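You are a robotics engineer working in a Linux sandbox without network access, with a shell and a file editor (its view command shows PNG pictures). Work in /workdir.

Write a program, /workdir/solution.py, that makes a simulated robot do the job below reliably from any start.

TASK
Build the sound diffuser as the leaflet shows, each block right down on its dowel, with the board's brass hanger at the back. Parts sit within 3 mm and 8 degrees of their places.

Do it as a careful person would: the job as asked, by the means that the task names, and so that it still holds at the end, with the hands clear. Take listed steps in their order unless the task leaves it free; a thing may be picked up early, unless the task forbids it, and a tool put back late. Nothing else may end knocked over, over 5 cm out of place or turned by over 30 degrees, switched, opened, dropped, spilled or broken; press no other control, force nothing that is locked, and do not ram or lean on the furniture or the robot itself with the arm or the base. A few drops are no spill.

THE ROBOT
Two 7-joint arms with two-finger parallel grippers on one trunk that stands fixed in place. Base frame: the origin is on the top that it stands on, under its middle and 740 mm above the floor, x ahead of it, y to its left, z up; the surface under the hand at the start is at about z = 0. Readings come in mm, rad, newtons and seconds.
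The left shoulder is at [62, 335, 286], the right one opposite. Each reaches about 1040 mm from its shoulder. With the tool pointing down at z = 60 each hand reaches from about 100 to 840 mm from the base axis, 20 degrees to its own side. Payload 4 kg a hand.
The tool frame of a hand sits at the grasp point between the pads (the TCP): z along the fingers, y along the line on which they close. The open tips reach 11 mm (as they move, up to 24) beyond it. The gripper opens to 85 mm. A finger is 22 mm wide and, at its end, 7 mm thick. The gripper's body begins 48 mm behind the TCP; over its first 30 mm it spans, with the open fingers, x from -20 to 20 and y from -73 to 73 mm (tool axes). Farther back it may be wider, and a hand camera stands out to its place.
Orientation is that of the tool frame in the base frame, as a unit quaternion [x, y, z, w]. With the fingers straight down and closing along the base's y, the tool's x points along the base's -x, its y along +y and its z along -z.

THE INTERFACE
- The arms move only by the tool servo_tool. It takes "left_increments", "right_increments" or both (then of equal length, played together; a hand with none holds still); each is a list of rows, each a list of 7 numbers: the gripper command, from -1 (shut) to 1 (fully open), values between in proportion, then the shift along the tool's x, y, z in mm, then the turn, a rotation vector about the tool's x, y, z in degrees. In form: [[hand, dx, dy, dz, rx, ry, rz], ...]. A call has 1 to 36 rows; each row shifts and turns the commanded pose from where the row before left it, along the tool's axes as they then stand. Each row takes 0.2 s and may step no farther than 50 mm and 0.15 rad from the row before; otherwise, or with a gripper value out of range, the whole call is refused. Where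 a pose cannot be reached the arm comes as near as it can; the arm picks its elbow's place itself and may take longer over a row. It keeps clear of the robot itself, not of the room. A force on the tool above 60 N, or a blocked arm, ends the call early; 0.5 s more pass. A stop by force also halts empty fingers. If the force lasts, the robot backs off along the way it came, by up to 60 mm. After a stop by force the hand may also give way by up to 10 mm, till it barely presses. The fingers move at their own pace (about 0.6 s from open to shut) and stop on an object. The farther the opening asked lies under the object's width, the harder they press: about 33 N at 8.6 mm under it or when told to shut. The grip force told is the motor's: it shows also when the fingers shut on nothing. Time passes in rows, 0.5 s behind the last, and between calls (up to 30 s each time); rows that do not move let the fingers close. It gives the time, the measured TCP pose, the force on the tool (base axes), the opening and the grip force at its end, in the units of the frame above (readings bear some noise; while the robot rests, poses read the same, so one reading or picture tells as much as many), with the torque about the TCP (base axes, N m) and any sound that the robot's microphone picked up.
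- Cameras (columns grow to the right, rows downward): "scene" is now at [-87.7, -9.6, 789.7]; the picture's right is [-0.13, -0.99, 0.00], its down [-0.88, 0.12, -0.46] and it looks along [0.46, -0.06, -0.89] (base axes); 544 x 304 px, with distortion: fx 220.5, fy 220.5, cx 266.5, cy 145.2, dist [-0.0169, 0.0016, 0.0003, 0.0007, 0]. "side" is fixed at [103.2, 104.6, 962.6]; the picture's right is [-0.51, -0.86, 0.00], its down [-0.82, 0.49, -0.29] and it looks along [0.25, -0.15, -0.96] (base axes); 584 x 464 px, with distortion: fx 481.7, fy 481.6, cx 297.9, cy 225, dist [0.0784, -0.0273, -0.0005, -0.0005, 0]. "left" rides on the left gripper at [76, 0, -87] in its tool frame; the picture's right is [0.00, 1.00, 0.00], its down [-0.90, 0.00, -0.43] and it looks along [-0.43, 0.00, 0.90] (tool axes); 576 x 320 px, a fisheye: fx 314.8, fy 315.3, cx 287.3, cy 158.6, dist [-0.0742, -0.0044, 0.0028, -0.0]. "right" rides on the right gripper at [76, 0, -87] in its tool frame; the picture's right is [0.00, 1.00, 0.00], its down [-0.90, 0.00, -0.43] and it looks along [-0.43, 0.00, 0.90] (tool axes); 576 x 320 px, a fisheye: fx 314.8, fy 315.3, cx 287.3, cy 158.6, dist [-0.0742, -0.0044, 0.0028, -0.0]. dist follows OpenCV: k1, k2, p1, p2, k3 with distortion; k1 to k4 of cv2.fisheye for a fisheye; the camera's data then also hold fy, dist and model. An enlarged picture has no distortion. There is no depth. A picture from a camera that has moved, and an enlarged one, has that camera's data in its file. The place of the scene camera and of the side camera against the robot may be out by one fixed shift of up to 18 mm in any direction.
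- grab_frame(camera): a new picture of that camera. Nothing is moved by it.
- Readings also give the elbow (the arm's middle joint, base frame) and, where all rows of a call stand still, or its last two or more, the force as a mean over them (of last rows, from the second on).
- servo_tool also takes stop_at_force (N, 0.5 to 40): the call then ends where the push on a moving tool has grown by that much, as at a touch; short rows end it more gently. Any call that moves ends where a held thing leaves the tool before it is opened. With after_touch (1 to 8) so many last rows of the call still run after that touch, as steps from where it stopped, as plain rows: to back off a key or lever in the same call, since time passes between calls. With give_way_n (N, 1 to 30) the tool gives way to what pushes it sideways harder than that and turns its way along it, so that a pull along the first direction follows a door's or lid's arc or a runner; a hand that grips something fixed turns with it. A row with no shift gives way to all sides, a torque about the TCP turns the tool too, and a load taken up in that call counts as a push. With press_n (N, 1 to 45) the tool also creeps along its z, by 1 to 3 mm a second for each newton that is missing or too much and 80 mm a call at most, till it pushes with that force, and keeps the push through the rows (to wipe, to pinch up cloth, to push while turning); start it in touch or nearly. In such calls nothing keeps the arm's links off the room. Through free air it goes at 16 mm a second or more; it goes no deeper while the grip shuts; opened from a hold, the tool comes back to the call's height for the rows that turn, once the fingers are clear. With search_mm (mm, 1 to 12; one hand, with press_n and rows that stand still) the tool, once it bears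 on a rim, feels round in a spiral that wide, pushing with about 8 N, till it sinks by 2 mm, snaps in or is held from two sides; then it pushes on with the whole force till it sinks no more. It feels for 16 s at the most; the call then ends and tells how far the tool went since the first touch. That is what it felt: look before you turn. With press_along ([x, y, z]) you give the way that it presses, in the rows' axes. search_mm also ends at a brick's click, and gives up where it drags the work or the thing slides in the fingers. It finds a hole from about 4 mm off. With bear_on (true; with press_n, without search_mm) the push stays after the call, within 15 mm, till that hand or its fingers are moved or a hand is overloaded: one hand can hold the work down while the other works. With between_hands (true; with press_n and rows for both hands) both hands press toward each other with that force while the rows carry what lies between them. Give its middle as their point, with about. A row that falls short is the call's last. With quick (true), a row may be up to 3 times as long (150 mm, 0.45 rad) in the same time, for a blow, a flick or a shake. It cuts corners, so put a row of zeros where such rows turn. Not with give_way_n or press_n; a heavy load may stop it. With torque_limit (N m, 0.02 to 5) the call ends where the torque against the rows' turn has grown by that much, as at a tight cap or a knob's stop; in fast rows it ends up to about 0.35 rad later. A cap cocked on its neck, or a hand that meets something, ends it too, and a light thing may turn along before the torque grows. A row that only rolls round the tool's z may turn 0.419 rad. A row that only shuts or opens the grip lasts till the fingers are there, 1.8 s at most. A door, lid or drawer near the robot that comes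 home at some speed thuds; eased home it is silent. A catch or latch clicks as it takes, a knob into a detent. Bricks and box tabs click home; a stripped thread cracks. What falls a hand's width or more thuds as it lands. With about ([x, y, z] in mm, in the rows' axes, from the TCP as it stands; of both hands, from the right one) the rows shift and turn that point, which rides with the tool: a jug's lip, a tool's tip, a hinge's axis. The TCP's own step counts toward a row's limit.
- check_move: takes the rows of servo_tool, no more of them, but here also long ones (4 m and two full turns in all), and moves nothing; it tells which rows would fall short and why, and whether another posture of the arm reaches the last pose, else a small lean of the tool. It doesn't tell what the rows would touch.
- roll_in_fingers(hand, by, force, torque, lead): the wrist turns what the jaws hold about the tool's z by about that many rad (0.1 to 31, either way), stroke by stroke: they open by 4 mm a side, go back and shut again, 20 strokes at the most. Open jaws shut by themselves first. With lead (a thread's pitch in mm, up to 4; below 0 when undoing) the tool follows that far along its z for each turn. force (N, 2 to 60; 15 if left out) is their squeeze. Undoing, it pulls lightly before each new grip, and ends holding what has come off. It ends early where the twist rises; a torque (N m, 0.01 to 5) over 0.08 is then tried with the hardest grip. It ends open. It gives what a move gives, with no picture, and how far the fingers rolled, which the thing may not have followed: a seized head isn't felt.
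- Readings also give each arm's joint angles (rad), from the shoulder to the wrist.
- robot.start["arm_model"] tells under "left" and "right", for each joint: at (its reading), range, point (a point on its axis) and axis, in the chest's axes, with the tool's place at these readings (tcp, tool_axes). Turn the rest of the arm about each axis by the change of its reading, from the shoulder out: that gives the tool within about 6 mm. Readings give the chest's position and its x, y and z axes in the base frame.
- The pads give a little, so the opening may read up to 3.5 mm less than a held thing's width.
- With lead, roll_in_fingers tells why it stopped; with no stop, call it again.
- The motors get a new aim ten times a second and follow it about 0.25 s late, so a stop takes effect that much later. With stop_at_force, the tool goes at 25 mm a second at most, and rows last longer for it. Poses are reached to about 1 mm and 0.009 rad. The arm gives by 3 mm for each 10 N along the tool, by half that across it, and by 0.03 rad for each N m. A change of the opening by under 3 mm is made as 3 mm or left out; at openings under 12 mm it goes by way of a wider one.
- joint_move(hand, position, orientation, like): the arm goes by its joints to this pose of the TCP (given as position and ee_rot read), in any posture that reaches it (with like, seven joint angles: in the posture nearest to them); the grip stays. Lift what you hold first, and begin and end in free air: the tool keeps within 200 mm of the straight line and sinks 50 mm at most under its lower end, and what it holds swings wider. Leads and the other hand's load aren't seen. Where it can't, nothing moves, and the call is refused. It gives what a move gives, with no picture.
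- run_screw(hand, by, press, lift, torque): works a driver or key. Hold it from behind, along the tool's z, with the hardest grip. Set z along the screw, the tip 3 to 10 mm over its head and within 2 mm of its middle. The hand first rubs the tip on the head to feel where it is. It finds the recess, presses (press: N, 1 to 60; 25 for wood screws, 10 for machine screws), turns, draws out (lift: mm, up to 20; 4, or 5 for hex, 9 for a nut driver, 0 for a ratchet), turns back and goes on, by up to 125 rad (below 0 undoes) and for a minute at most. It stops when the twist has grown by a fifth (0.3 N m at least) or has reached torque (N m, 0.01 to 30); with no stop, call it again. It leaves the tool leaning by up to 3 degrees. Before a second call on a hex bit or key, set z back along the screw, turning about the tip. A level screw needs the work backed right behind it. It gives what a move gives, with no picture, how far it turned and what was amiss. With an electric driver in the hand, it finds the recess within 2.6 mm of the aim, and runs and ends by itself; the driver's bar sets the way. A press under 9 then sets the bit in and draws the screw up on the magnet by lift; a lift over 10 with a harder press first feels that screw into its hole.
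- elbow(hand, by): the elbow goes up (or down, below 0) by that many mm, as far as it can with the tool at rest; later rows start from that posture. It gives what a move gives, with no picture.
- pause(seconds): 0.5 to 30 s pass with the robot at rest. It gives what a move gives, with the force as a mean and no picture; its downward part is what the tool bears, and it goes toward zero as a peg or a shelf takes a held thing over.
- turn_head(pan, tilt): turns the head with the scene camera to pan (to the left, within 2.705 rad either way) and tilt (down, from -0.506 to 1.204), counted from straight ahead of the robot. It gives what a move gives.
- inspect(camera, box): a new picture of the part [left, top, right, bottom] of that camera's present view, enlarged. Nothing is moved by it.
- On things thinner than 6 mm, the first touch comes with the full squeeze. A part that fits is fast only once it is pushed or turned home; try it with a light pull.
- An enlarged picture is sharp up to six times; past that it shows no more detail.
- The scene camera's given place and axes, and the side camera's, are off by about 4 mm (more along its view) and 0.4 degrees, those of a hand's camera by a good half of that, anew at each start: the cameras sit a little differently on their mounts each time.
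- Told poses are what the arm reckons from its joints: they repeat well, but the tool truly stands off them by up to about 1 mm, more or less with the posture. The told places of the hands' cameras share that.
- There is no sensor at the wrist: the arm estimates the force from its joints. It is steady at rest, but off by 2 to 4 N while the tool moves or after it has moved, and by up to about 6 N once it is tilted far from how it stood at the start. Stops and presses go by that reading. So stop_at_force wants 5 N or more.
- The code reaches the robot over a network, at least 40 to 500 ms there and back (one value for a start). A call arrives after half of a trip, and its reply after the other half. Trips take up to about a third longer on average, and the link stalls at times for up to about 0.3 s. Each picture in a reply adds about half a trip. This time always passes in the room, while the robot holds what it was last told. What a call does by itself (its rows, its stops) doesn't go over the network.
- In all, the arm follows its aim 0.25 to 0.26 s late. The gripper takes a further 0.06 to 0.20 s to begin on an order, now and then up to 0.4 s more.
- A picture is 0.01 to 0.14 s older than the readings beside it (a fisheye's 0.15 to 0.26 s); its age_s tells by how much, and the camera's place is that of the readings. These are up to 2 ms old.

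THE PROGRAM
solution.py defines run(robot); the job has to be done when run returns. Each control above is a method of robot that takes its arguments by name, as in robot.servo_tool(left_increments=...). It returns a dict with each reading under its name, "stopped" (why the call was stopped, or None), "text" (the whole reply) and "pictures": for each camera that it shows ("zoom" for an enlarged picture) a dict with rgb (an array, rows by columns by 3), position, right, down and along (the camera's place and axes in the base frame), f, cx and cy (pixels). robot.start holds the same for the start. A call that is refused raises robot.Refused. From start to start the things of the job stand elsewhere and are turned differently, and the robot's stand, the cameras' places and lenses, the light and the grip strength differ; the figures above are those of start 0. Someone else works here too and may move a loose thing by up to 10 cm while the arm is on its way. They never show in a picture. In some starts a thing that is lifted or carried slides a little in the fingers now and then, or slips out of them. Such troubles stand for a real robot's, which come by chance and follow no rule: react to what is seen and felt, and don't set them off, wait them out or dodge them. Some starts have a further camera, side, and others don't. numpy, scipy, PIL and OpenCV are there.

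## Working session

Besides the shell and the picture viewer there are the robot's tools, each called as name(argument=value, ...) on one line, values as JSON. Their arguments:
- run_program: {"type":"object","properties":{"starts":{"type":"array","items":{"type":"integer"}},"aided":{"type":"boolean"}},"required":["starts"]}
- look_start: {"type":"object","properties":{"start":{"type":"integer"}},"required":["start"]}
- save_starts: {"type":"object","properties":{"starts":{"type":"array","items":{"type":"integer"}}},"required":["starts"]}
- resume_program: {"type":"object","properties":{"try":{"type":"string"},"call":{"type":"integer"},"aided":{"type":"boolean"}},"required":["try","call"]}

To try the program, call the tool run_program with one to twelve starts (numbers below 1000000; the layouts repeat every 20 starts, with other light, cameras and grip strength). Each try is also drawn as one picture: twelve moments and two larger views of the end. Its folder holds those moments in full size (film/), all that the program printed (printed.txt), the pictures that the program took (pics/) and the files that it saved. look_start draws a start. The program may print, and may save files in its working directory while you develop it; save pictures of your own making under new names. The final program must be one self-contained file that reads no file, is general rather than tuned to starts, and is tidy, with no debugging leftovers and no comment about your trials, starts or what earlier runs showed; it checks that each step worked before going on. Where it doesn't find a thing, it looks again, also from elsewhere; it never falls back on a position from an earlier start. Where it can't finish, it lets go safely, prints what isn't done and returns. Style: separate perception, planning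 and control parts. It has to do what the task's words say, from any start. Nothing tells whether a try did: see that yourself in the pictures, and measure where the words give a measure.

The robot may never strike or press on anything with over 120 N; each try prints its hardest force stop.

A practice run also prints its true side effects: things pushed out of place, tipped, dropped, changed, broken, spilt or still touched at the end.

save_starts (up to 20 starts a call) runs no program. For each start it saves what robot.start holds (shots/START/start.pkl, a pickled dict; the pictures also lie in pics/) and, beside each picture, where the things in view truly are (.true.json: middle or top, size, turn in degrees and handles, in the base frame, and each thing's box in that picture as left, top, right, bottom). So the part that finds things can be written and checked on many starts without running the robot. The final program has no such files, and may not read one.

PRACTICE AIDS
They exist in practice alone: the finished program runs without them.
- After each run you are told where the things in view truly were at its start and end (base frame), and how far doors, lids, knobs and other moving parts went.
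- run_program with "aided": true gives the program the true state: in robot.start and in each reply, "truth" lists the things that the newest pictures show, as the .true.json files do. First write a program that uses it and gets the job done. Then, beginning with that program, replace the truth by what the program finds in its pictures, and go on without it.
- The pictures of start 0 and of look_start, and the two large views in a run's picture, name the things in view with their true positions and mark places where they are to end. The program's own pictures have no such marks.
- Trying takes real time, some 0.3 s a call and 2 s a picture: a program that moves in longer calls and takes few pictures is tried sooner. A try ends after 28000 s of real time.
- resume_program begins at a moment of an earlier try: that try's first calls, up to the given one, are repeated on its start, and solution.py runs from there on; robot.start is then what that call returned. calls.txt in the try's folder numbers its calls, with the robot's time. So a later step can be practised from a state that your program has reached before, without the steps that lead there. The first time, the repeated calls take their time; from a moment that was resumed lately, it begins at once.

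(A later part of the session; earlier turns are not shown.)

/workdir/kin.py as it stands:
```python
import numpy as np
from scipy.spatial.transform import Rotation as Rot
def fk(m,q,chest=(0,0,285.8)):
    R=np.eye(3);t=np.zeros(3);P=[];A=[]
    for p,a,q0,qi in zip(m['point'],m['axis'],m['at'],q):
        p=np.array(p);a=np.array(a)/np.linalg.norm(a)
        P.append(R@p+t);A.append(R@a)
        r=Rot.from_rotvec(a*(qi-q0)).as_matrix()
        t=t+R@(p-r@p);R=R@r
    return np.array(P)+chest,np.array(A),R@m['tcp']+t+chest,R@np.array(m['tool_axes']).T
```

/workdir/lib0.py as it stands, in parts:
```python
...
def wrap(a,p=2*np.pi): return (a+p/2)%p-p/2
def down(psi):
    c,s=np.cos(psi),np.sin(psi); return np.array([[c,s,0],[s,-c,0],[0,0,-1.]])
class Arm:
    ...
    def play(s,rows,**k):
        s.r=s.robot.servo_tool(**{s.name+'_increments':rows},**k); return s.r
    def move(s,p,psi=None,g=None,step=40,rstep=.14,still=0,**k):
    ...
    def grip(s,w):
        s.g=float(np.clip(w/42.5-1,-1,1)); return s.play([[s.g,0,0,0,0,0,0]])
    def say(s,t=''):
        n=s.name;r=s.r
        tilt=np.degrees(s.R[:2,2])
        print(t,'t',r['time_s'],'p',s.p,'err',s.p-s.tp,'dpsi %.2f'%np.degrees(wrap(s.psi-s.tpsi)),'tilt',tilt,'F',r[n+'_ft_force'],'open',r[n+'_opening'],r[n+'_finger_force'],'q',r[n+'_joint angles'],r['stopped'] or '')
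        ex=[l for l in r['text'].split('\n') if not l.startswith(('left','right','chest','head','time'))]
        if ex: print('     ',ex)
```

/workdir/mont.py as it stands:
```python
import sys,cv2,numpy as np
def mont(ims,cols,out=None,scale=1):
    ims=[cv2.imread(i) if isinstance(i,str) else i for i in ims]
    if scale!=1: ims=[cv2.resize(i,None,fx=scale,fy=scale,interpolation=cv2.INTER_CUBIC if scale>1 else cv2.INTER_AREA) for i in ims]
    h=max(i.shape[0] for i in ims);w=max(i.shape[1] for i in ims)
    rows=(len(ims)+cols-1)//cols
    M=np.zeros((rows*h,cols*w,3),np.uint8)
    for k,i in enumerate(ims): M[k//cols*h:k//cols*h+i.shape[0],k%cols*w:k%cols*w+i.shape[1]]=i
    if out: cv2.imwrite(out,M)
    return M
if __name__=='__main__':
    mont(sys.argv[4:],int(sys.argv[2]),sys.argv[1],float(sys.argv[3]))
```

View /workdir/v/a.png

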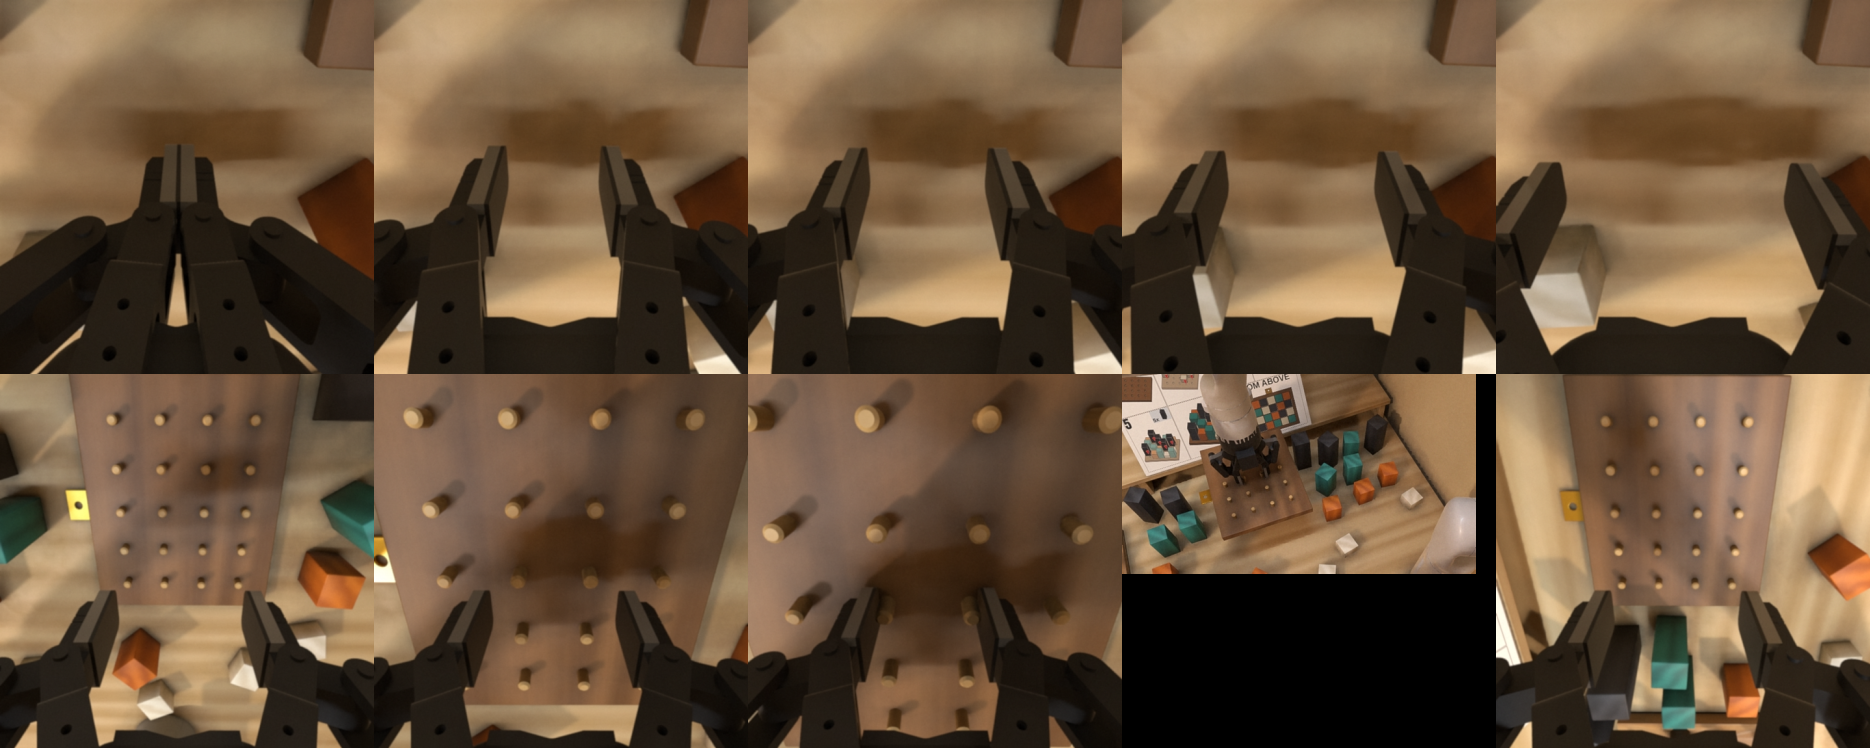

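```bash
cd /workdir; cat lib0.py > solution.py; cat >> solution.py <<'E'
def run(robot):
    L=Arm(robot,'left'); t0=time.time()
    b=np.array([288,206.]);psi=0
    L.move([*b,200],psi,g=54/42.5-1)
    L.move([*b,110],psi);L.say()
    robot.inspect(camera='left',box=[130,0,450,320])
    L.move([*b,58],psi,step=15);L.move([*b,58],psi);L.say()
    robot.inspect(camera='left',box=[130,0,450,320])
    L.grip(0);L.say('gripped');z0=L.p[2]
    L.move([*b,180],psi,step=20,still=3);L.say('lifted')
    c=np.array([384,-30.])-12.5*np.array([np.sin(np.radians(2)),1])+20*np.array([np.sin(np.radians(2)),1])
    psi=np.radians(-2)
    L.move([*c,180],psi)
    L.move([*c,z0+40],psi);L.say()
    robot.inspect(camera='left',box=[130,0,450,320])
    for d in ((5,0),(3.5,0),(2,0),(-5,0),(-3.5,0),(-2,0),(0,3.5),(0,2),(0,-3.5),(0,-2),(0,0)):
        q=c+d
        L.move([*q,z0+34],psi,step=10);L.move([*q,z0+34],psi)
        e=L.p[:2]-c
        L.move([*q,z0+15],psi,step=2,stop_at_force=7)
        print(d,e,'->',L.p[:2]-c,'z %.1f'%(L.p[2]-z0),L.r['left_ft_force'],L.r['left_torque'],[l for l in L.r['text'].split('\n') if 'sound' in l or 'click' in l])
        if d!=(0,0): L.move([*L.p[:2],z0+34],psi,step=4)
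    L.play([[-1,0,0,0,0,0,0]]*6,press_n=10);L.say('press10')
    L.play([[-1,0,0,0,0,0,0]]*6,press_n=25);L.say('press25')
    robot.inspect(camera='left',box=[130,0,450,320])
    L.move(L.p+[0,0,5],psi,step=1,still=3);L.say('pull')
    L.play([[-1,0,0,0,0,0,0]]*6,press_n=15);L.say('press15')
    L.grip(48)
    L.move([*c,150],psi);L.say()
    robot.inspect(camera='left',box=[130,0,450,320])
    print(time.time()-t0)
    b=np.array([438,140.]);psi=np.radians(-88)
    L.move([*b,200],psi,g=54/42.5-1)
    L.move([*b,160],psi);L.say()
    robot.inspect(camera='left',box=[130,0,450,320])
    L.move([*b,108],psi,step=15);L.move([*b,108],psi);L.say()
    L.grip(0);L.say('gripped');z0=L.p[2]
    L.move([*b,230],psi,step=20,still=3);L.say('lifted')
    c=c+40*np.array([np.cos(np.radians(2)),-np.sin(np.radians(2))]);psi=np.radians(-92)
    L.move([*c,230],psi)
    L.move([*c,z0+60],psi);L.move([*c,z0+60],psi);L.say()
    robot.inspect(camera='left',box=[130,0,450,320])
    robot.inspect(camera='scene',box=[160,50,280,150])
    q=c+[2.5,2.5]
    L.move([*q,z0+34],psi,step=10);L.say()
    L.play([[-1,0,0,0,0,0,0]]*6,press_n=15,search_mm=5);L.say('search')
    robot.inspect(camera='left',box=[130,0,450,320])
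    L.grip(48)
    L.move([*L.p[:2],220],psi);L.say()
    robot.inspect(camera='left',box=[130,0,450,320])
    print(robot.check_move(left_increments=[[1,500,0,0,0,0,0]])['text'])
    print(robot.check_move(left_increments=[[1,50,0,0,0,0,0]]))
    print(time.time()-t0)
E
cat > t_elbow.py <<'E'
import pickle,numpy as np
from kin import *
from lib0 import *
d=pickle.load(open('shots/12/start.pkl','rb'));m=d['arm_model']['left']
Q=[d['left_joint angles'],[0.379, 0.511, -0.625, 1.468, 0.309, 1.257, 2.103],None,[0.49, 0.476, -0.431, 1.471, 0.206, 1.237, 2.192],[1.23, 0.543, -0.091, 1.482, 0.052, 1.117, 0.237],[1.162, 0.597, 0.318, 1.407, -0.192, 1.173, -0.815],[0.993, 0.316, 0.813, 1.953, -0.278, 0.988, -1.621],[0.482, 0.255, 0.147, 1.941, -0.044, 0.944, 1.264],[1.016, 0.12, 0.155, 2.115, -0.024, 0.909, -0.853],[0.817, 0.922, -0.515, 0.845, 0.407, 1.459, 0.372],[0.661, 0.093, -0.269, 2.155, 0.031, 0.894, -0.951]]
az=lambda p:np.arctan2(p[1]-330,p[0]-60)
for a,b in zip(Q,Q[1:]):
    if a is None or b is None: continue
    _,_,p0,R0=fk(m,a);_,_,p1,R1=fk(m,b)
    a0=az(p0)+wrap(np.arctan2(R0[1,0],R0[0,0])-az(p0));a1=az(p1)+wrap(np.arctan2(R1[1,0],R1[0,0])-az(p1))
    q=np.array(a)
    for t in np.linspace(0,1,60):
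        P,A,p,R=fk(m,q);J=np.vstack([np.cross(A,p-P).T/1000,A.T])
        e=np.r_[(p0+(p1-p0)*t-p)/1000,Rot.from_matrix(down(a0+(a1-a0)*t)@R.T).as_rotvec()]
        q=q+np.linalg.pinv(J)@e
    print(q,np.array(b))
E
python t_elbow.py
```

```text
[ 0.38  0.51 -0.62  1.46  0.3   1.26  2.11] [ 0.38  0.51 -0.62  1.47  0.31  1.26  2.1 ]
[ 1.23  0.54 -0.1   1.48  0.06  1.12  0.23] [ 1.23  0.54 -0.09  1.48  0.05  1.12  0.24]
[ 1.16  0.59  0.32  1.41 -0.19  1.16 -0.82] [ 1.16  0.6   0.32  1.41 -0.19  1.17 -0.81]
[ 1.    0.32  0.82  1.95 -0.27  0.98 -1.63] [ 0.99  0.32  0.81  1.95 -0.28  0.99 -1.62]
[ 0.5   0.26  0.17  1.94 -0.05  0.95  1.27] [ 0.48  0.26  0.15  1.94 -0.04  0.94  1.26]
[ 1.05  0.12  0.19  2.12 -0.03  0.91 -0.85] [ 1.02  0.12  0.15  2.12 -0.02  0.91 -0.85]
[ 0.93  0.87 -0.17  0.87  0.13  1.41  0.51] [ 0.82  0.92 -0.52  0.84  0.41  1.46  0.37]
[ 0.65  0.1  -0.28  2.15  0.03  0.9  -0.95] [ 0.66  0.09 -0.27  2.15  0.03  0.89 -0.95]
```

run_program(starts=[12])

```text
start 12: the program ran to its end; ended at 109 s after 82 calls; force stops 0; side effects: none; picture: runs/005_start12/film.png
truly, at the start (base frame, mm): dowel board middle [384.0, -30.0, 16.0], turned -2.0 degrees; short block middle [288.0, 206.0, 28.0], turned 90.0 degrees; tallest block middle [470.0, 213.0, 53.0], turned 58.0 degrees; shortest block middle [158.0, 166.0, 15.0], turned 96.0 degrees; tall block middle [368.0, 192.0, 40.0], turned 91.0 degrees; short block middle [197.0, 20.0, 28.0], turned -140.0 degrees; tall block middle [379.0, 125.0, 40.0], turned 88.0 degrees; shortest block middle [105.0, 6.0, 15.0], turned 116.0 degrees; tallest block middle [438.0, 140.0, 53.0], turned 92.0 degrees; short block middle [306.0, -195.0, 28.0], turned 83.0 degrees; tallest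 block middle [477.0, -184.0, 53.0], turned 87.0 degrees; shortest block middle [160.0, -122.0, 15.0], turned 64.0 degrees; tall block middle [378.0, -210.0, 40.0], turned 121.0 degrees; short block middle [319.0, -286.0, 28.0], turned 90.0 degrees; tallest block middle [449.0, -246.0, 53.0], turned 115.0 degrees; shortest block middle [207.0, -191.0, 15.0], turned 100.0 degrees
truly, at the end (base frame, mm): dowel board middle [382.0, -30.0, 16.0], turned -2.0 degrees; short block middle [383.0, -23.0, 46.0], turned 88.0 degrees; tallest block middle [470.0, 213.0, 53.0], turned 58.0 degrees; shortest block middle [158.0, 166.0, 15.0], turned 96.0 degrees; tall block middle [368.0, 192.0, 40.0], turned 91.0 degrees; short block middle [197.0, 20.0, 28.0], turned -140.0 degrees; tall block middle [379.0, 125.0, 40.0], turned 88.0 degrees; shortest block middle [105.0, 6.0, 15.0], turned 116.0 degrees; tallest block middle [422.0, -23.0, 71.0], turned 88.0 degrees; short block middle [306.0, -195.0, 28.0], turned 83.0 degrees; tallest block middle [477.0, -184.0, 53.0], turned 87.0 degrees; shortest block middle [160.0, -122.0, 15.0], turned 64.0 degrees; tall block middle [378.0, -210.0, 40.0], turned 121.0 degrees; short block middle [319.0, -286.0, 28.0], turned 90.0 degrees; tallest block middle [449.0, -246.0, 53.0], turned 115.0 degrees; shortest block middle [207.0, -191.0, 15.0], turned 100.0 degrees
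 
pull t 76.2 p [383.5 -22.9  75.8] err [ 0.  -0.1 -5.1] dpsi 0.17 tilt [ 0.23 -0.  ] F [-4.0, 2.6, 16.5] open 38.1 35.1 q [0.757, 0.681, -0.105, 1.71, 0.099, 0.754, -0.88] 
press15 t 78.1 p [383.6 -22.9  75.8] err [ 0.1 -0.1 -5.1] dpsi 0.05 tilt [ 0.23 -0.12] F [-3.5, 2.0, 14.5] open 38.1 34.5 q [0.757, 0.681, -0.105, 1.71, 0.099, 0.754, -0.88] 
 t 81.2 p [384.9 -22.  143.5] err [ 0.64  0.5  -6.5 ] dpsi 0.28 tilt [-0.34  0.23] F [0.6, -0.9, -0.3] open 47.6 0.1 q [0.744, 0.578, -0.119, 1.63, 0.079, 0.942, -0.859] 
100.46858334541321
 t 85.2 p [438.4 139.5 159.6] err [ 0.4 -0.5 -0.4] dpsi 0.27 tilt [-0.16 -0.  ] F [-0.7, -0.3, -0.1] open 53.5 0.0 q [0.122, 0.494, -0.485, 1.796, 0.278, 0.922, 0.805] 
 t 88.0 p [438.5 140.6 107.8] err [ 0.5  0.6 -0.2] dpsi 0.27 tilt [ 0.   -0.16] F [-0.2, -1.2, 0.8] open 53.5 0.0 q [0.152, 0.574, -0.442, 1.868, 0.335, 0.771, 0.757] 
gripped t 89.8 p [438.6 140.5 108. ] err [0.6 0.5 0. ] dpsi 0.27 tilt [ 0.17 -0.32] F [0.0, -1.1, 0.9] open 38.1 34.4 q [0.152, 0.574, -0.442, 1.868, 0.335, 0.77, 0.757] 
lifted t 92.5 p [438.2 138.4 229.9] err [ 0.2 -1.6 -0.1] dpsi -0.22 tilt [-0.01  0.32] F [0.2, 1.2, -0.8] open 38.1 34.7 q [0.101, 0.401, -0.517, 1.676, 0.22, 1.126, 0.86] 
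 t 96.2 p [425.3 -24.1 167.8] err [ 1.06 -0.2  -0.2 ] dpsi 0.06 tilt [-0.57 -0.23] F [1.1, 1.0, -1.6] open 38.1 34.5 q [0.468, 0.658, -0.496, 1.48, 0.321, 1.089, 0.579] 
 t 98.0 p [425.5 -21.3 142. ] err [-1.24  0.1   0.  ] dpsi 0.06 tilt [0.33 0.16] F [0.5, -0.4, -0.9] open 38.1 34.5 q [0.482, 0.679, -0.475, 1.529, 0.351, 1.016, 0.555] 
search t 105.3 p [423.1 -23.7 125.9] err [ -3.64  -2.3  -16.1 ] dpsi -0.11 tilt [ 0.08 -0.08] F [0.0, -0.5, 0.6] open 38.1 34.5 q [0.49, 0.703, -0.466, 1.546, 0.36, 0.979, 0.545] stopped in row 6 (left hand): it sank and bears again, or is held from two sides; the commanded pose is now the measured one
      ['the left tool went since the first touch: [-2.8, -2.0, -13.2]', 'stopped in row 6 (left hand): it sank and bears again, or is held from two sides; the commanded pose is now the measured one']
 t 108.1 p [423.7 -23.  220.3] err [0.7 0.7 0.3] dpsi -0.11 tilt [ 0.16 -0.17] F [0.0, -0.6, -0.5] open 47.9 0.0 q [0.469, 0.592, -0.506, 1.407, 0.295, 1.215, 0.6] 
left hand would fall short: row 1 (row 1: the arm would meet the other arm; short by 334.0 mm and 0.0 rad; no clear posture reaches the last pose from here)
{'stopped': None, 'text': 'every row is in reach', 'every row is in reach': '', 'pictures': {}}
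142.4131932258606
```

```bash
cd /workdir; cat runs/005_start12/printed.txt | sed 's/ q \[[^]]*\]//' | cut -c1-330 | head -34; python mont.py v/a.png 5 0.65 runs/005_start12/pics/*zoom.png
```

```text
 t 6.6 p [288.1 205.9 110. ] err [ 0.1 -0.1  0. ] dpsi -0.11 tilt [-0.34  0.23] F [0.3, 1.1, -0.8] open 54.2 0.0 
 t 9.3 p [288.  206.2  57.9] err [ 0.   0.2 -0.1] dpsi -0.11 tilt [ 0.23 -0.11] F [0.0, -0.5, -0.9] open 54.2 0.0 
gripped t 11.4 p [288.2 206.3  58.2] err [0.2 0.3 0.2] dpsi 0.34 tilt [ 0.23 -0.11] F [-0.1, -0.4, -1.3] open 38.1 34.8 
lifted t 14.1 p [288.2 205.8 180.2] err [ 0.2 -0.2  0.2] dpsi -0.11 tilt [-0.11  0.11] F [-0.2, -1.4, -1.4] open 38.1 34.7 
 t 17.5 p [384.  -22.7  98.4] err [-0.26 -0.2   0.2 ] dpsi -0.41 tilt [-0.   -0.23] F [0.7, -0.9, -0.5] open 38.1 34.5 
(5, 0) [ 5.94 -0.3 ] -> [4.74 0.6 ] z 30.6 [-0.5, -0.9, 0.7] [0.09, 0.04, 0.27] []
(3.5, 0) [ 3.34 -0.2 ] -> [ 4.04 -0.3 ] z 30.8 [0.0, -1.1, 1.2] [0.06, 0.08, 0.07] []
(2, 0) [1.44 0.1 ] -> [ 0.94 -0.4 ] z 28.1 [-0.3, -0.8, -1.5] [0.22, 0.17, 0.07] []
(-5, 0) [-4.16  0.4 ] -> [-5.16  0.2 ] z 30.9 [0.0, -0.8, -0.3] [0.04, 0.07, 0.09] []
(-3.5, 0) [-3.46 -0.7 ] -> [-2.66  0.3 ] z 30.9 [0.5, 0.6, 0.3] [-0.12, 0.3, 0.12] []
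(-2, 0) [-1.76  0.  ] -> [-0.06 -0.5 ] z 18.2 [2.1, -0.3, 2.0] [-0.21, -0.05, 0.16] []
(0, 3.5) [0.14 3.5 ] -> [0.24 3.5 ] z 30.7 [0.3, -0.2, 0.6] [-0.02, 0.02, 0.05] []
(0, 2) [0.14 1.8 ] -> [-0.26  0.8 ] z 28.4 [-1.0, -2.3, 1.4] [0.07, 0.1, 0.05] []
(0, -3.5) [-1.26 -3.7 ] -> [-0.16 -3.4 ] z 30.5 [-0.3, -1.2, 1.4] [0.08, 0.12, 0.16] []
(0, -2) [-0.56 -2.4 ] -> [-0.06 -1.  ] z 29.0 [-0.8, 0.7, 0.0] [-0.07, 0.0, 0.06] []
(0, 0) [-0.46 -0.1 ] -> [-1.06 -0.2 ] z 17.9 [-0.2, -0.1, 0.8] [-0.06, 0.12, 0.29] []
press10 t 71.8 p [383.3 -22.7  76. ] err [-0.96 -0.2   2.8 ] dpsi -0.18 tilt [ 0.11 -0.35] F [-3.5, 1.4, 8.7] open 38.1 34.6 
press25 t 73.7 p [383.5 -22.8  75.9] err [-0.76 -0.3   2.7 ] dpsi -0.18 tilt [ 0.11 -0.23] F [-6.8, 5.0, 24.3] open 38.1 34.9 
pull t 76.2 p [383.5 -22.9  75.8] err [ 0.  -0.1 -5.1] dpsi 0.17 tilt [ 0.23 -0.  ] F [-4.0, 2.6, 16.5] open 38.1 35.1 
press15 t 78.1 p [383.6 -22.9  75.8] err [ 0.1 -0.1 -5.1] dpsi 0.05 tilt [ 0.23 -0.12] F [-3.5, 2.0, 14.5] open 38.1 34.5 
 t 81.2 p [384.9 -22.  143.5] err [ 0.64  0.5  -6.5 ] dpsi 0.28 tilt [-0.34  0.23] F [0.6, -0.9, -0.3] open 47.6 0.1 
100.46858334541321
 t 85.2 p [438.4 139.5 159.6] err [ 0.4 -0.5 -0.4] dpsi 0.27 tilt [-0.16 -0.  ] F [-0.7, -0.3, -0.1] open 53.5 0.0 
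 t 88.0 p [438.5 140.6 107.8] err [ 0.5  0.6 -0.2] dpsi 0.27 tilt [ 0.   -0.16] F [-0.2, -1.2, 0.8] open 53.5 0.0 
gripped t 89.8 p [438.6 140.5 108. ] err [0.6 0.5 0. ] dpsi 0.27 tilt [ 0.17 -0.32] F [0.0, -1.1, 0.9] open 38.1 34.4 
lifted t 92.5 p [438.2 138.4 229.9] err [ 0.2 -1.6 -0.1] dpsi -0.22 tilt [-0.01  0.32] F [0.2, 1.2, -0.8] open 38.1 34.7 
 t 96.2 p [425.3 -24.1 167.8] err [ 1.06 -0.2  -0.2 ] dpsi 0.06 tilt [-0.57 -0.23] F [1.1, 1.0, -1.6] open 38.1 34.5 
 t 98.0 p [425.5 -21.3 142. ] err [-1.24  0.1   0.  ] dpsi 0.06 tilt [0.33 0.16] F [0.5, -0.4, -0.9] open 38.1 34.5 
search t 105.3 p [423.1 -23.7 125.9] err [ -3.64  -2.3  -16.1 ] dpsi -0.11 tilt [ 0.08 -0.08] F [0.0, -0.5, 0.6] open 38.1 34.5 stopped in row 6 (left hand): it sank and bears again, or is held from two sides; the commanded pose is now the measured one
      ['the left tool went since the first touch: [-2.8, -2.0, -13.2]', 'stopped in row 6 (left hand): it sank and bears again, or is held from two sides; the commanded pose is now the measured one']
 t 108.1 p [423.7 -23.  220.3] err [0.7 0.7 0.3] dpsi -0.11 tilt [ 0.16 -0.17] F [0.0, -0.6, -0.5] open 47.9 0.0 
left hand would fall short: row 1 (row 1: the arm would meet the other arm; short by 334.0 mm and 0.0 rad; no clear posture reaches the last pose from here)
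{'stopped': None, 'text': 'every row is in reach', 'every row is in reach': '', 'pictures': {}}
142.4131932258606
```

View /workdir/v/a.png

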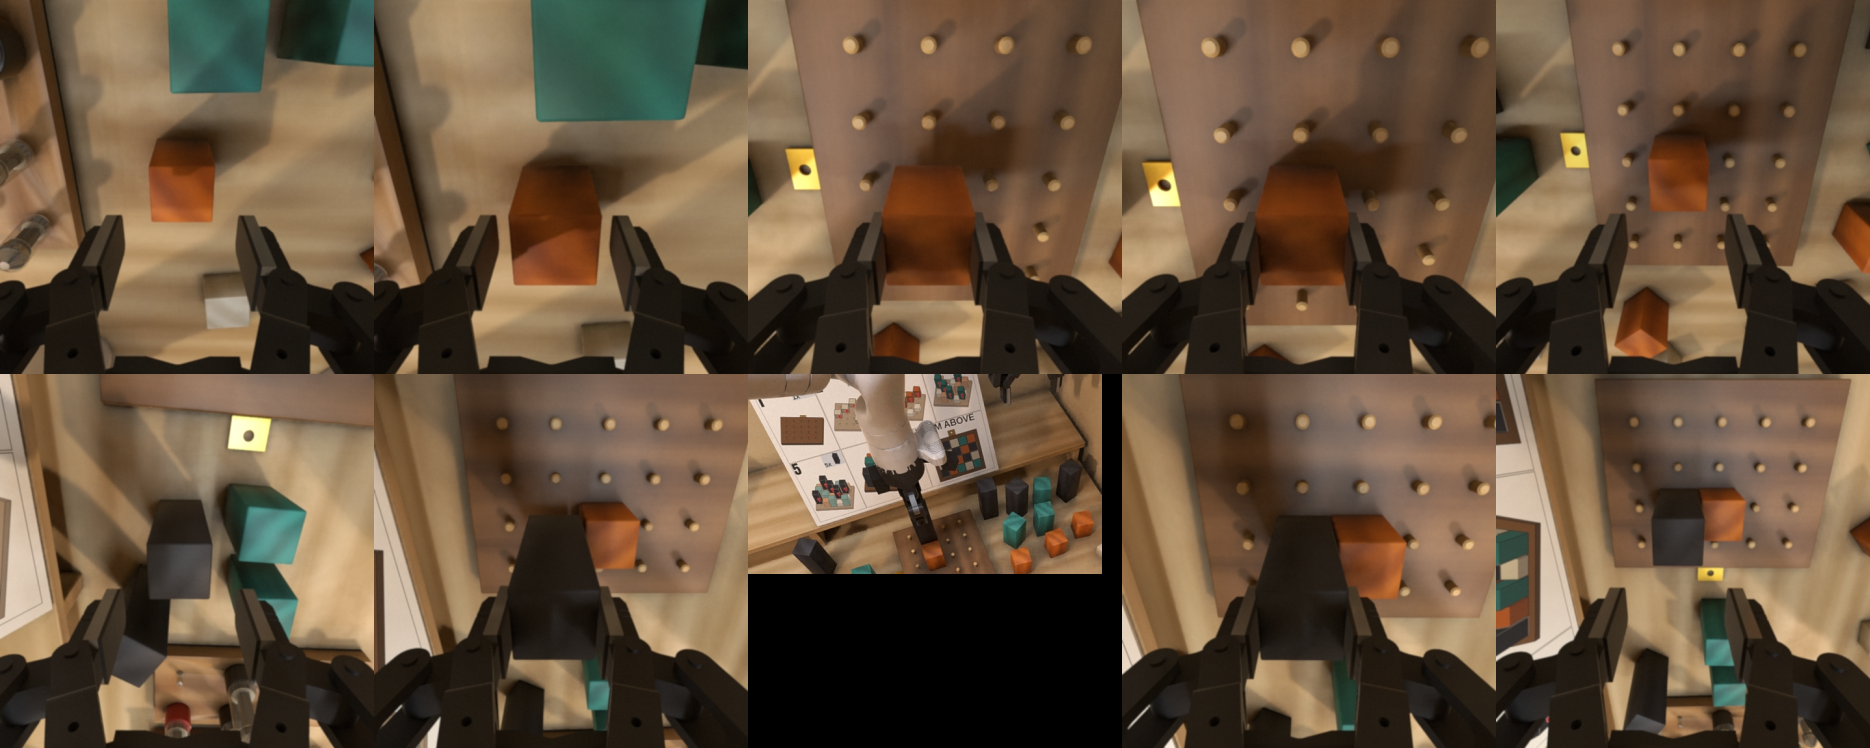

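```bash
cd /workdir; mkdir -p src; cat > src/a_geometry.py <<'E'
"""Builds the sound diffuser that the leaflet shows.

The file has five parts: geometry, perception, planning, control and the job itself.
Lengths are in mm and angles in rad, in the robot's base frame unless a name says otherwise.
A pose is a 4 x 4 matrix.
"""
import itertools
from collections import Counter
from dataclasses import dataclass, field

import cv2
import numpy as np
from scipy import ndimage
from scipy.optimize import least_squares, linear_sum_assignment
from scipy.spatial.transform import Rotation

# ======================================================================================
# Geometry
# ======================================================================================

KINDS = ("cream", "orange", "teal", "black")            # in the order of the leaflet's steps
HEIGHT = dict(zip(KINDS, (30.0, 55.0, 80.0, 105.0)))
WIDTH = 38.0

# The board's frame lies on the table under its middle, with x toward the hanger.
BOARD_SIZE = np.array([190.0, 230.0, 18.0])
BOARD_TOP = BOARD_SIZE[2]
DOWEL_TOP = 31.0
DOWEL_RADIUS = 4.0
DOWEL_PITCH = 40.0
HANGER_X = 107.5
ROWS, COLUMNS = 4, 5
CELLS = [(row, column) for row in range(ROWS) for column in range(COLUMNS)]

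QUARTER = np.pi / 2


def wrap(angle, period=2 * np.pi):
    return (angle + period / 2) % period - period / 2


def unit(v):
    return v / np.maximum(np.linalg.norm(v, axis=-1, keepdims=True), 1e-9)


def shift(x=0.0, y=0.0, z=0.0):
    pose = np.eye(4)
    pose[:3, 3] = x, y, z
    return pose


def turn(axis, angle):
    i, j = {"x": (1, 2), "y": (2, 0), "z": (0, 1)}[axis]
    pose = np.eye(4)
    pose[i, i] = pose[j, j] = np.cos(angle)
    pose[j, i] = np.sin(angle)
    pose[i, j] = -pose[j, i]
    return pose


def make_pose(position, rotation):
    pose = shift(*position)
    pose[:3, :3] = rotation
    return pose


def planar(x, y, yaw, z=0.0):
    return shift(x, y, z) @ turn("z", yaw)


def nudges(steps):
    """Poses from rows of (shift, rotation vector)."""
    steps = np.atleast_2d(steps)
    poses = np.tile(np.eye(4), (len(steps), 1, 1))
    poses[:, :3, 3] = steps[:, :3]
    poses[:, :3, :3] = Rotation.from_rotvec(steps[:, 3:]).as_matrix()
    return poses


def inverse(pose):
    return make_pose(-pose[:3, :3].T @ pose[:3, 3], pose[:3, :3].T)


def apply(pose, points):
    return np.asarray(points, float) @ pose[:3, :3].T + pose[:3, 3]


def yaw_of(pose):
    return np.arctan2(pose[1, 0], pose[0, 0])


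def gap(a, b):
    """Distance and angle between two poses."""
    cosine = (np.trace(a[:3, :3].T @ b[:3, :3]) - 1) / 2
    return np.linalg.norm(a[:3, 3] - b[:3, 3]), np.arccos(np.clip(cosine, -1, 1))


def raised(pose, by):
    return shift(z=by) @ pose


def at_height(pose, z):
    return raised(pose, z - pose[2, 3])


def tool_down(x, y, z, heading):
    """The tool pointing down, with its camera standing out toward `heading`."""
    return planar(x, y, heading, z) @ turn("x", np.pi)


def cell_xy(cell):
    """A dowel's place on the board; row 0 is at the hanger, column 0 on the leaflet's left."""
    return DOWEL_PITCH * (np.array([ROWS - 1, COLUMNS - 1]) / 2 - cell)


CORNER_SIGNS = np.array(list(itertools.product((-1.0, 1.0), repeat=3)))


@dataclass(eq=False)
class Box:
    pose: np.ndarray
    half: np.ndarray

    @staticmethod
    def between(low, high):
        low, high = np.array(low, float), np.array(high, float)
        return Box(shift(*(low + high) / 2), np.abs(high - low) / 2)

    def moved(self, pose):
        return Box(pose @ self.pose, self.half)

    def corners(self):
        return apply(self.pose, CORNER_SIGNS * self.half)

    def distance(self, points):
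        """Signed distance of points from the surface."""
        beyond = np.abs((points - self.pose[:3, 3]) @ self.pose[:3, :3]) - self.half
        return np.linalg.norm(np.maximum(beyond, 0), axis=-1) + np.minimum(beyond.max(axis=-1), 0)

    def surface(self, spacing):
        axes = [np.linspace(-h, h, int(np.ceil(2 * h / spacing)) + 1) for h in self.half]
        grid = np.stack(np.meshgrid(*axes), axis=-1).reshape(-1, 3)
        return apply(self.pose, grid[(np.abs(grid) > self.half - 1e-6).any(axis=1)])


class Kinematics:
    """An arm as a chain of turns about z and y, taken from the robot's own arm model."""

    AXES = "zyzyzyz"

    def __init__(self, model, chest):
        chain, points, axes = shift(*chest), [], []
        for point, axis, reading in zip(model["point"], model["axis"], model["at"]):
            points.append(apply(chain, point))
            axes.append(chain[:3, :3] @ axis)
            undo = nudges(np.r_[0, 0, 0, -reading * unit(np.array(axis))])[0]
            chain = chain @ shift(*point) @ undo @ inverse(shift(*point))
        self.signs = np.array([np.sign(a["xyz".index(n)]) for a, n in zip(axes, self.AXES)])
        self.limits = np.array(model["range"])
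        self.shoulder = np.r_[points[0][:2], points[1][2]]
        self.upper = points[3][2] - points[1][2]
        self.fore = points[5][2] - points[3][2]
        self.hand = apply(chain, model["tcp"])[2] - points[5][2]

    def forward(self, joints):
        """The elbow, the wrist and the tool's pose."""
        t = [turn(axis, angle) for axis, angle in zip(self.AXES, joints * self.signs)]
        elbow = shift(*self.shoulder) @ t[0] @ t[1] @ t[2] @ shift(z=self.upper)
        wrist = elbow @ t[3] @ t[4] @ shift(z=self.fore)
        tool = wrist @ t[5] @ t[6] @ shift(z=self.hand) @ turn("z", np.pi)
        return elbow[:3, 3], wrist[:3, 3], tool

    def posture(self, tool, margin=0.04):
        """Joint angles with the elbow straight up, or None where the pose is out of reach."""
        wrist = tool[:3, 3] - self.hand * tool[:3, 2] - self.shoulder
        cosine = (wrist @ wrist - self.upper ** 2 - self.fore ** 2) / (2 * self.upper * self.fore)
        if not -1 < cosine < 0.94:
            return None
        bend = np.arccos(cosine)
        azimuth = np.arctan2(wrist[1], wrist[0])
        lean = (np.arctan2(np.hypot(*wrist[:2]), wrist[2])
                - np.arctan2(self.fore * np.sin(bend), self.upper + self.fore * cosine))
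        rest = (turn("z", azimuth) @ turn("y", lean + bend)).T @ tool @ turn("z", np.pi)
        flip = 1.0 if rest[0, 2] >= 0 else -1.0
        joints = self.signs * [azimuth, lean, 0.0, bend,
                               np.arctan2(flip * rest[1, 2], flip * rest[0, 2]),
                               flip * np.arccos(np.clip(rest[2, 2], -1, 1)),
                               np.arctan2(flip * rest[2, 1], -flip * rest[2, 0])]
        inside = (joints > self.limits[:, 0] + margin) & (joints < self.limits[:, 1] - margin)
        return joints if inside.all() else None

E
cat > collect0.py <<'E'
import pickle,time
np.set_printoptions(precision=2,suppress=True,linewidth=200)
def jm(robot,K,h,T,q=None):
    q=K[h].posture(T) if q is None else q
    t=time.time()
    r=robot.joint_move(hand=h,position=T[:3,3].tolist(),orientation=Rotation.from_matrix(T[:3,:3]).as_quat().tolist(),like=q.tolist())
    print(h,r['time_s'],'%.1f'%(time.time()-t),np.array(r[h+'_position'])-T[:3,3],q,'dq %.3f'%np.abs(q-r[h+'_joint angles']).max(),r['stopped'],file=LOG)
    return r
def run(robot):
    global LOG; LOG=open('log.txt','w')
    s=robot.start
    K={h:Kinematics(s['arm_model'][h],s['chest position']) for h in ('left','right')}
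    jm(robot,K,'left',tool_down(300,480,420,-np.pi/2))
    T=tool_down(360,-320,420,np.pi*.85)
    q0=np.array(s['right_joint angles']);q1=K['right'].posture(T)
    for t in np.linspace(0,1,6): e,w,tt=K['right'].forward(q0+(q1-q0)*t);print(e,w,tt[:3,3],file=LOG)
    r=jm(robot,K,'right',T); print(r['text'][-400:],file=LOG)
    robot.turn_head(pan=0,tilt=1.05)
    for f in (lambda:robot.grab_frame(camera='scene'),lambda:robot.inspect(camera='scene',box=[160,60,400,200]),lambda:robot.grab_frame(camera='right'),lambda:robot.inspect(camera='right',box=[130,0,450,320])):
        t=time.time();f();print('pic',time.time()-t,file=LOG)
    jm(robot,K,'right',tool_down(380,-170,300,0))
    robot.servo_tool(right_increments=[[50/42.5-1,0,0,0,0,0,0]])
    T=tool_down(380,110,340,-np.pi/2)@turn('y',np.radians(80))
    print(T,file=LOG)
    T=tool_down(420,110,330,-np.pi/2)@turn('y',np.radians(80))
    r=robot.joint_move(hand='left',position=T[:3,3].tolist(),orientation=Rotation.from_matrix(T[:3,:3]).as_quat().tolist())
    out=[]
    for hd in (0,np.pi/2,-np.pi/2):
        r=jm(robot,K,'right',tool_down(420,-170,300,hd))
        z=robot.inspect(camera='left',box=[110,0,466,320])['pictures']['zoom']
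        out.append((r,z))
    pickle.dump(out,open('hand.pkl','wb'))
    LOG.close()
E
cat src/a_geometry.py collect0.py > solution.py
python -c "
from solution import *
import pickle
for s in range(20):
    d=pickle.load(open(f'shots/{s}/start.pkl','rb'))
    K=Kinematics(d['arm_model']['right'],d['chest position'])
    q0=np.array(d['right_joint angles']);T=tool_down(360,-320,420,np.pi*.85*-np.sign(q0[6]));q1=K.posture(T)
    F=[K.forward(q0+(q1-q0)*t) for t in np.linspace(0,1,20)]
    P=np.array([f[2][:3,3] for f in F])
    if s in (0,1,3,12,15): print(s,P[0]-d['right_position'],P.min(0),P.max(0),min(f[0][1] for f in F).round(),min(f[1][1] for f in F).round(),gap(F[-1][2],T))
"
```

```text
0 [-14.3   -4.73   5.53] [ 360.   -331.03  246.03] [ 419.4  -310.62  420.  ] -330.0 -351.0 (np.float64(5.684341886080802e-14), np.float64(0.0))
1 [  0.5  -12.38   8.44] [ 322.11 -347.68  320.34] [ 428.6  -288.07  468.01] -331.0 -348.0 (np.float64(8.038873388460929e-14), np.float64(0.0))
3 [  2.81 -10.33   7.77] [ 305.36 -323.48  344.07] [ 361.81 -281.93  451.39] -330.0 -346.0 (np.float64(1.2710574864626038e-13), np.float64(0.0))
12 [ 9.24 -1.28 -2.78] [ 360.   -320.    323.72] [ 475.14 -281.88  420.  ] -394.0 -320.0 (np.float64(1.2710574864626038e-13), np.float64(2.1073424255447017e-08))
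15 [ 2.91 -9.71  7.82] [ 304.66 -320.4   332.22] [ 387.31 -245.41  462.48] -330.0 -341.0 (np.float64(5.684341886080802e-14), np.float64(0.0))
```

run_program(starts=[21], aided=true)

```text
start 21: the program ran to its end; ended at 52 s after 16 calls; force stops 0; side effects: none; picture: runs/006_start21/film.png
truly, at the start (base frame, mm): dowel board middle [386.0, -32.0, 16.0], turned -83.0 degrees; short block middle [170.0, 169.0, 28.0], turned 66.0 degrees; tallest block middle [470.0, 208.0, 53.0], turned 74.0 degrees; shortest block middle [254.0, 227.0, 15.0], turned 79.0 degrees; tall block middle [381.0, 243.0, 40.0], turned 75.0 degrees; short block middle [302.0, 164.0, 28.0], turned 96.0 degrees; tall block middle [381.0, 162.0, 40.0], turned 63.0 degrees; shortest block middle [213.0, 102.0, 15.0], turned 100.0 degrees; tallest block middle [446.0, 137.0, 53.0], turned 109.0 degrees; short block middle [316.0, -206.0, 28.0], turned 99.0 degrees; tallest block middle [470.0, -199.0, 53.0], turned 106.0 degrees; shortest block middle [185.0, -79.0, 15.0], turned 113.0 degrees; tall block middle [387.0, -203.0, 40.0], turned 112.0 degrees; short block middle [292.0, -263.0, 28.0], turned 87.0 degrees; tallest block middle [459.0, -274.0, 53.0], turned 123.0 degrees; shortest block middle [221.0, -216.0, 15.0], turned 100.0 degrees
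truly, at the end (base frame, mm): dowel board middle [386.0, -32.0, 16.0], turned -83.0 degrees; short block middle [170.0, 169.0, 28.0], turned 66.0 degrees; tallest block middle [470.0, 208.0, 53.0], turned 74.0 degrees; shortest block middle [254.0, 227.0, 15.0], turned 79.0 degrees; tall block middle [381.0, 243.0, 40.0], turned 75.0 degrees; short block middle [302.0, 164.0, 28.0], turned 96.0 degrees; tall block middle [381.0, 162.0, 40.0], turned 63.0 degrees; shortest block middle [213.0, 102.0, 15.0], turned 100.0 degrees; tallest block middle [446.0, 137.0, 53.0], turned 109.0 degrees; short block middle [316.0, -206.0, 28.0], turned 99.0 degrees; tallest block middle [470.0, -199.0, 53.0], turned 106.0 degrees; shortest block middle [185.0, -79.0, 15.0], turned 113.0 degrees; tall block middle [387.0, -203.0, 40.0], turned 112.0 degrees; short block middle [292.0, -263.0, 28.0], turned 87.0 degrees; tallest block middle [459.0, -274.0, 53.0], turned 123.0 degrees; shortest block middle [221.0, -216.0, 15.0], turned 100.0 degrees
```

```bash
cd /workdir; D=$(ls -d runs/*_start21|tail -1); ls $D $D/pics | tr '\n' ' '; cat $D/log.txt; python mont.py v/a.png 3 1 $(ls $D/pics/*.png | grep -v 000_ | grep -v _right)
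```

```text
runs/006_start21: calls.txt film film.png hand.pkl log.txt pics printed.txt solution.py  runs/006_start21/pics: 000_left.json 000_left.png 000_right.json 000_right.png 000_scene.json 000_scene.png 000_side.json 000_side.png 005_scene.json 005_scene.png 006_zoom.json 006_zoom.png 007_right.json 007_right.png 008_zoom.json 008_zoom.png 015_zoom.json 015_zoom.png 018_zoom.json 018_zoom.png 021_zoom.json 021_zoom.png left 3.2 2.6 [-0.9  0.3  0.4] [-0.56 -0.07  0.    1.57  0.    1.65  2.13] dq 0.037 None
[ 166.86 -161.58  656.28] [ 411.02 -341.19  573.19] [ 410.9  -340.96  263.69]
[ 169.84 -214.36  675.16] [ 431.94 -355.01  573.68] [ 400.56 -328.68  266.9 ]
[ 156.07 -261.88  689.74] [ 438.07 -360.86  592.51] [ 392.52 -320.54  289.05]
[ 128.18 -299.35  699.87] [ 428.54 -358.49  628.73] [ 384.84 -317.88  325.03]
[  90.11 -323.    705.44] [ 402.27 -346.07  677.19] [ 374.75 -319.01  370.1 ]
[  46.74 -330.44  706.38] [ 360.  -320.   729.5] [ 360. -320.  420.]
right 18.7 12.5 [ 0.1  0.1 -0.3] [ 0.03 -0.03 -0.    1.53 -0.    1.64  2.64] dq 0.250 None
, 419.7]
right_ee_rot: [0.236, 0.972, 0.002, 0.0]
right_ft_force: [-0.8, -0.3, -2.4]
right_torque: [-0.03, -0.07, 0.11]
right_opening: 85.2
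right_finger_force: 0.0
right_joint angles: [0.283, -0.04, 0.244, 1.536, 0.005, 1.642, 2.627]
right_elbow: [47.0, -340.1, 706.1]
chest position: [-0.1, -0.0, 285.8]
chest axes: [[1.0, 0.0, 0.0], [0.0, 1.0, 0.0], [0.0, 0.0, 1.0]]
head pan, tilt: [-0.038, 1.065]
pic 1.0457282066345215
pic 0.8341629505157471
pic 1.4457969665527344
pic 1.2958707809448242
right 29.9 8.3 [-0.1 -0.2 -0.4] [ 0.46  0.14 -0.    1.73  0.    1.27 -0.46] dq 0.016 None
[[  0.    -1.     0.   380.  ]
 [ -0.17  -0.    -0.98 110.  ]
 [  0.98   0.    -0.17 340.  ]
 [  0.     0.     0.     1.  ]]
right 36.2 1.5 [ 0.4 -0.1 -0.7] [ 0.42  0.22 -0.    1.63  0.    1.29 -0.42] dq 0.033 None
right 41.6 3.1 [ 0.   0.  -0.4] [ 0.42  0.22 -0.    1.63  0.    1.29  1.15] dq 0.035 None
right 51.4 8.8 [-0.1 -0.4 -0.2] [ 0.42  0.22 -0.    1.63 -0.    1.29 -1.99] dq 0.016 None
```

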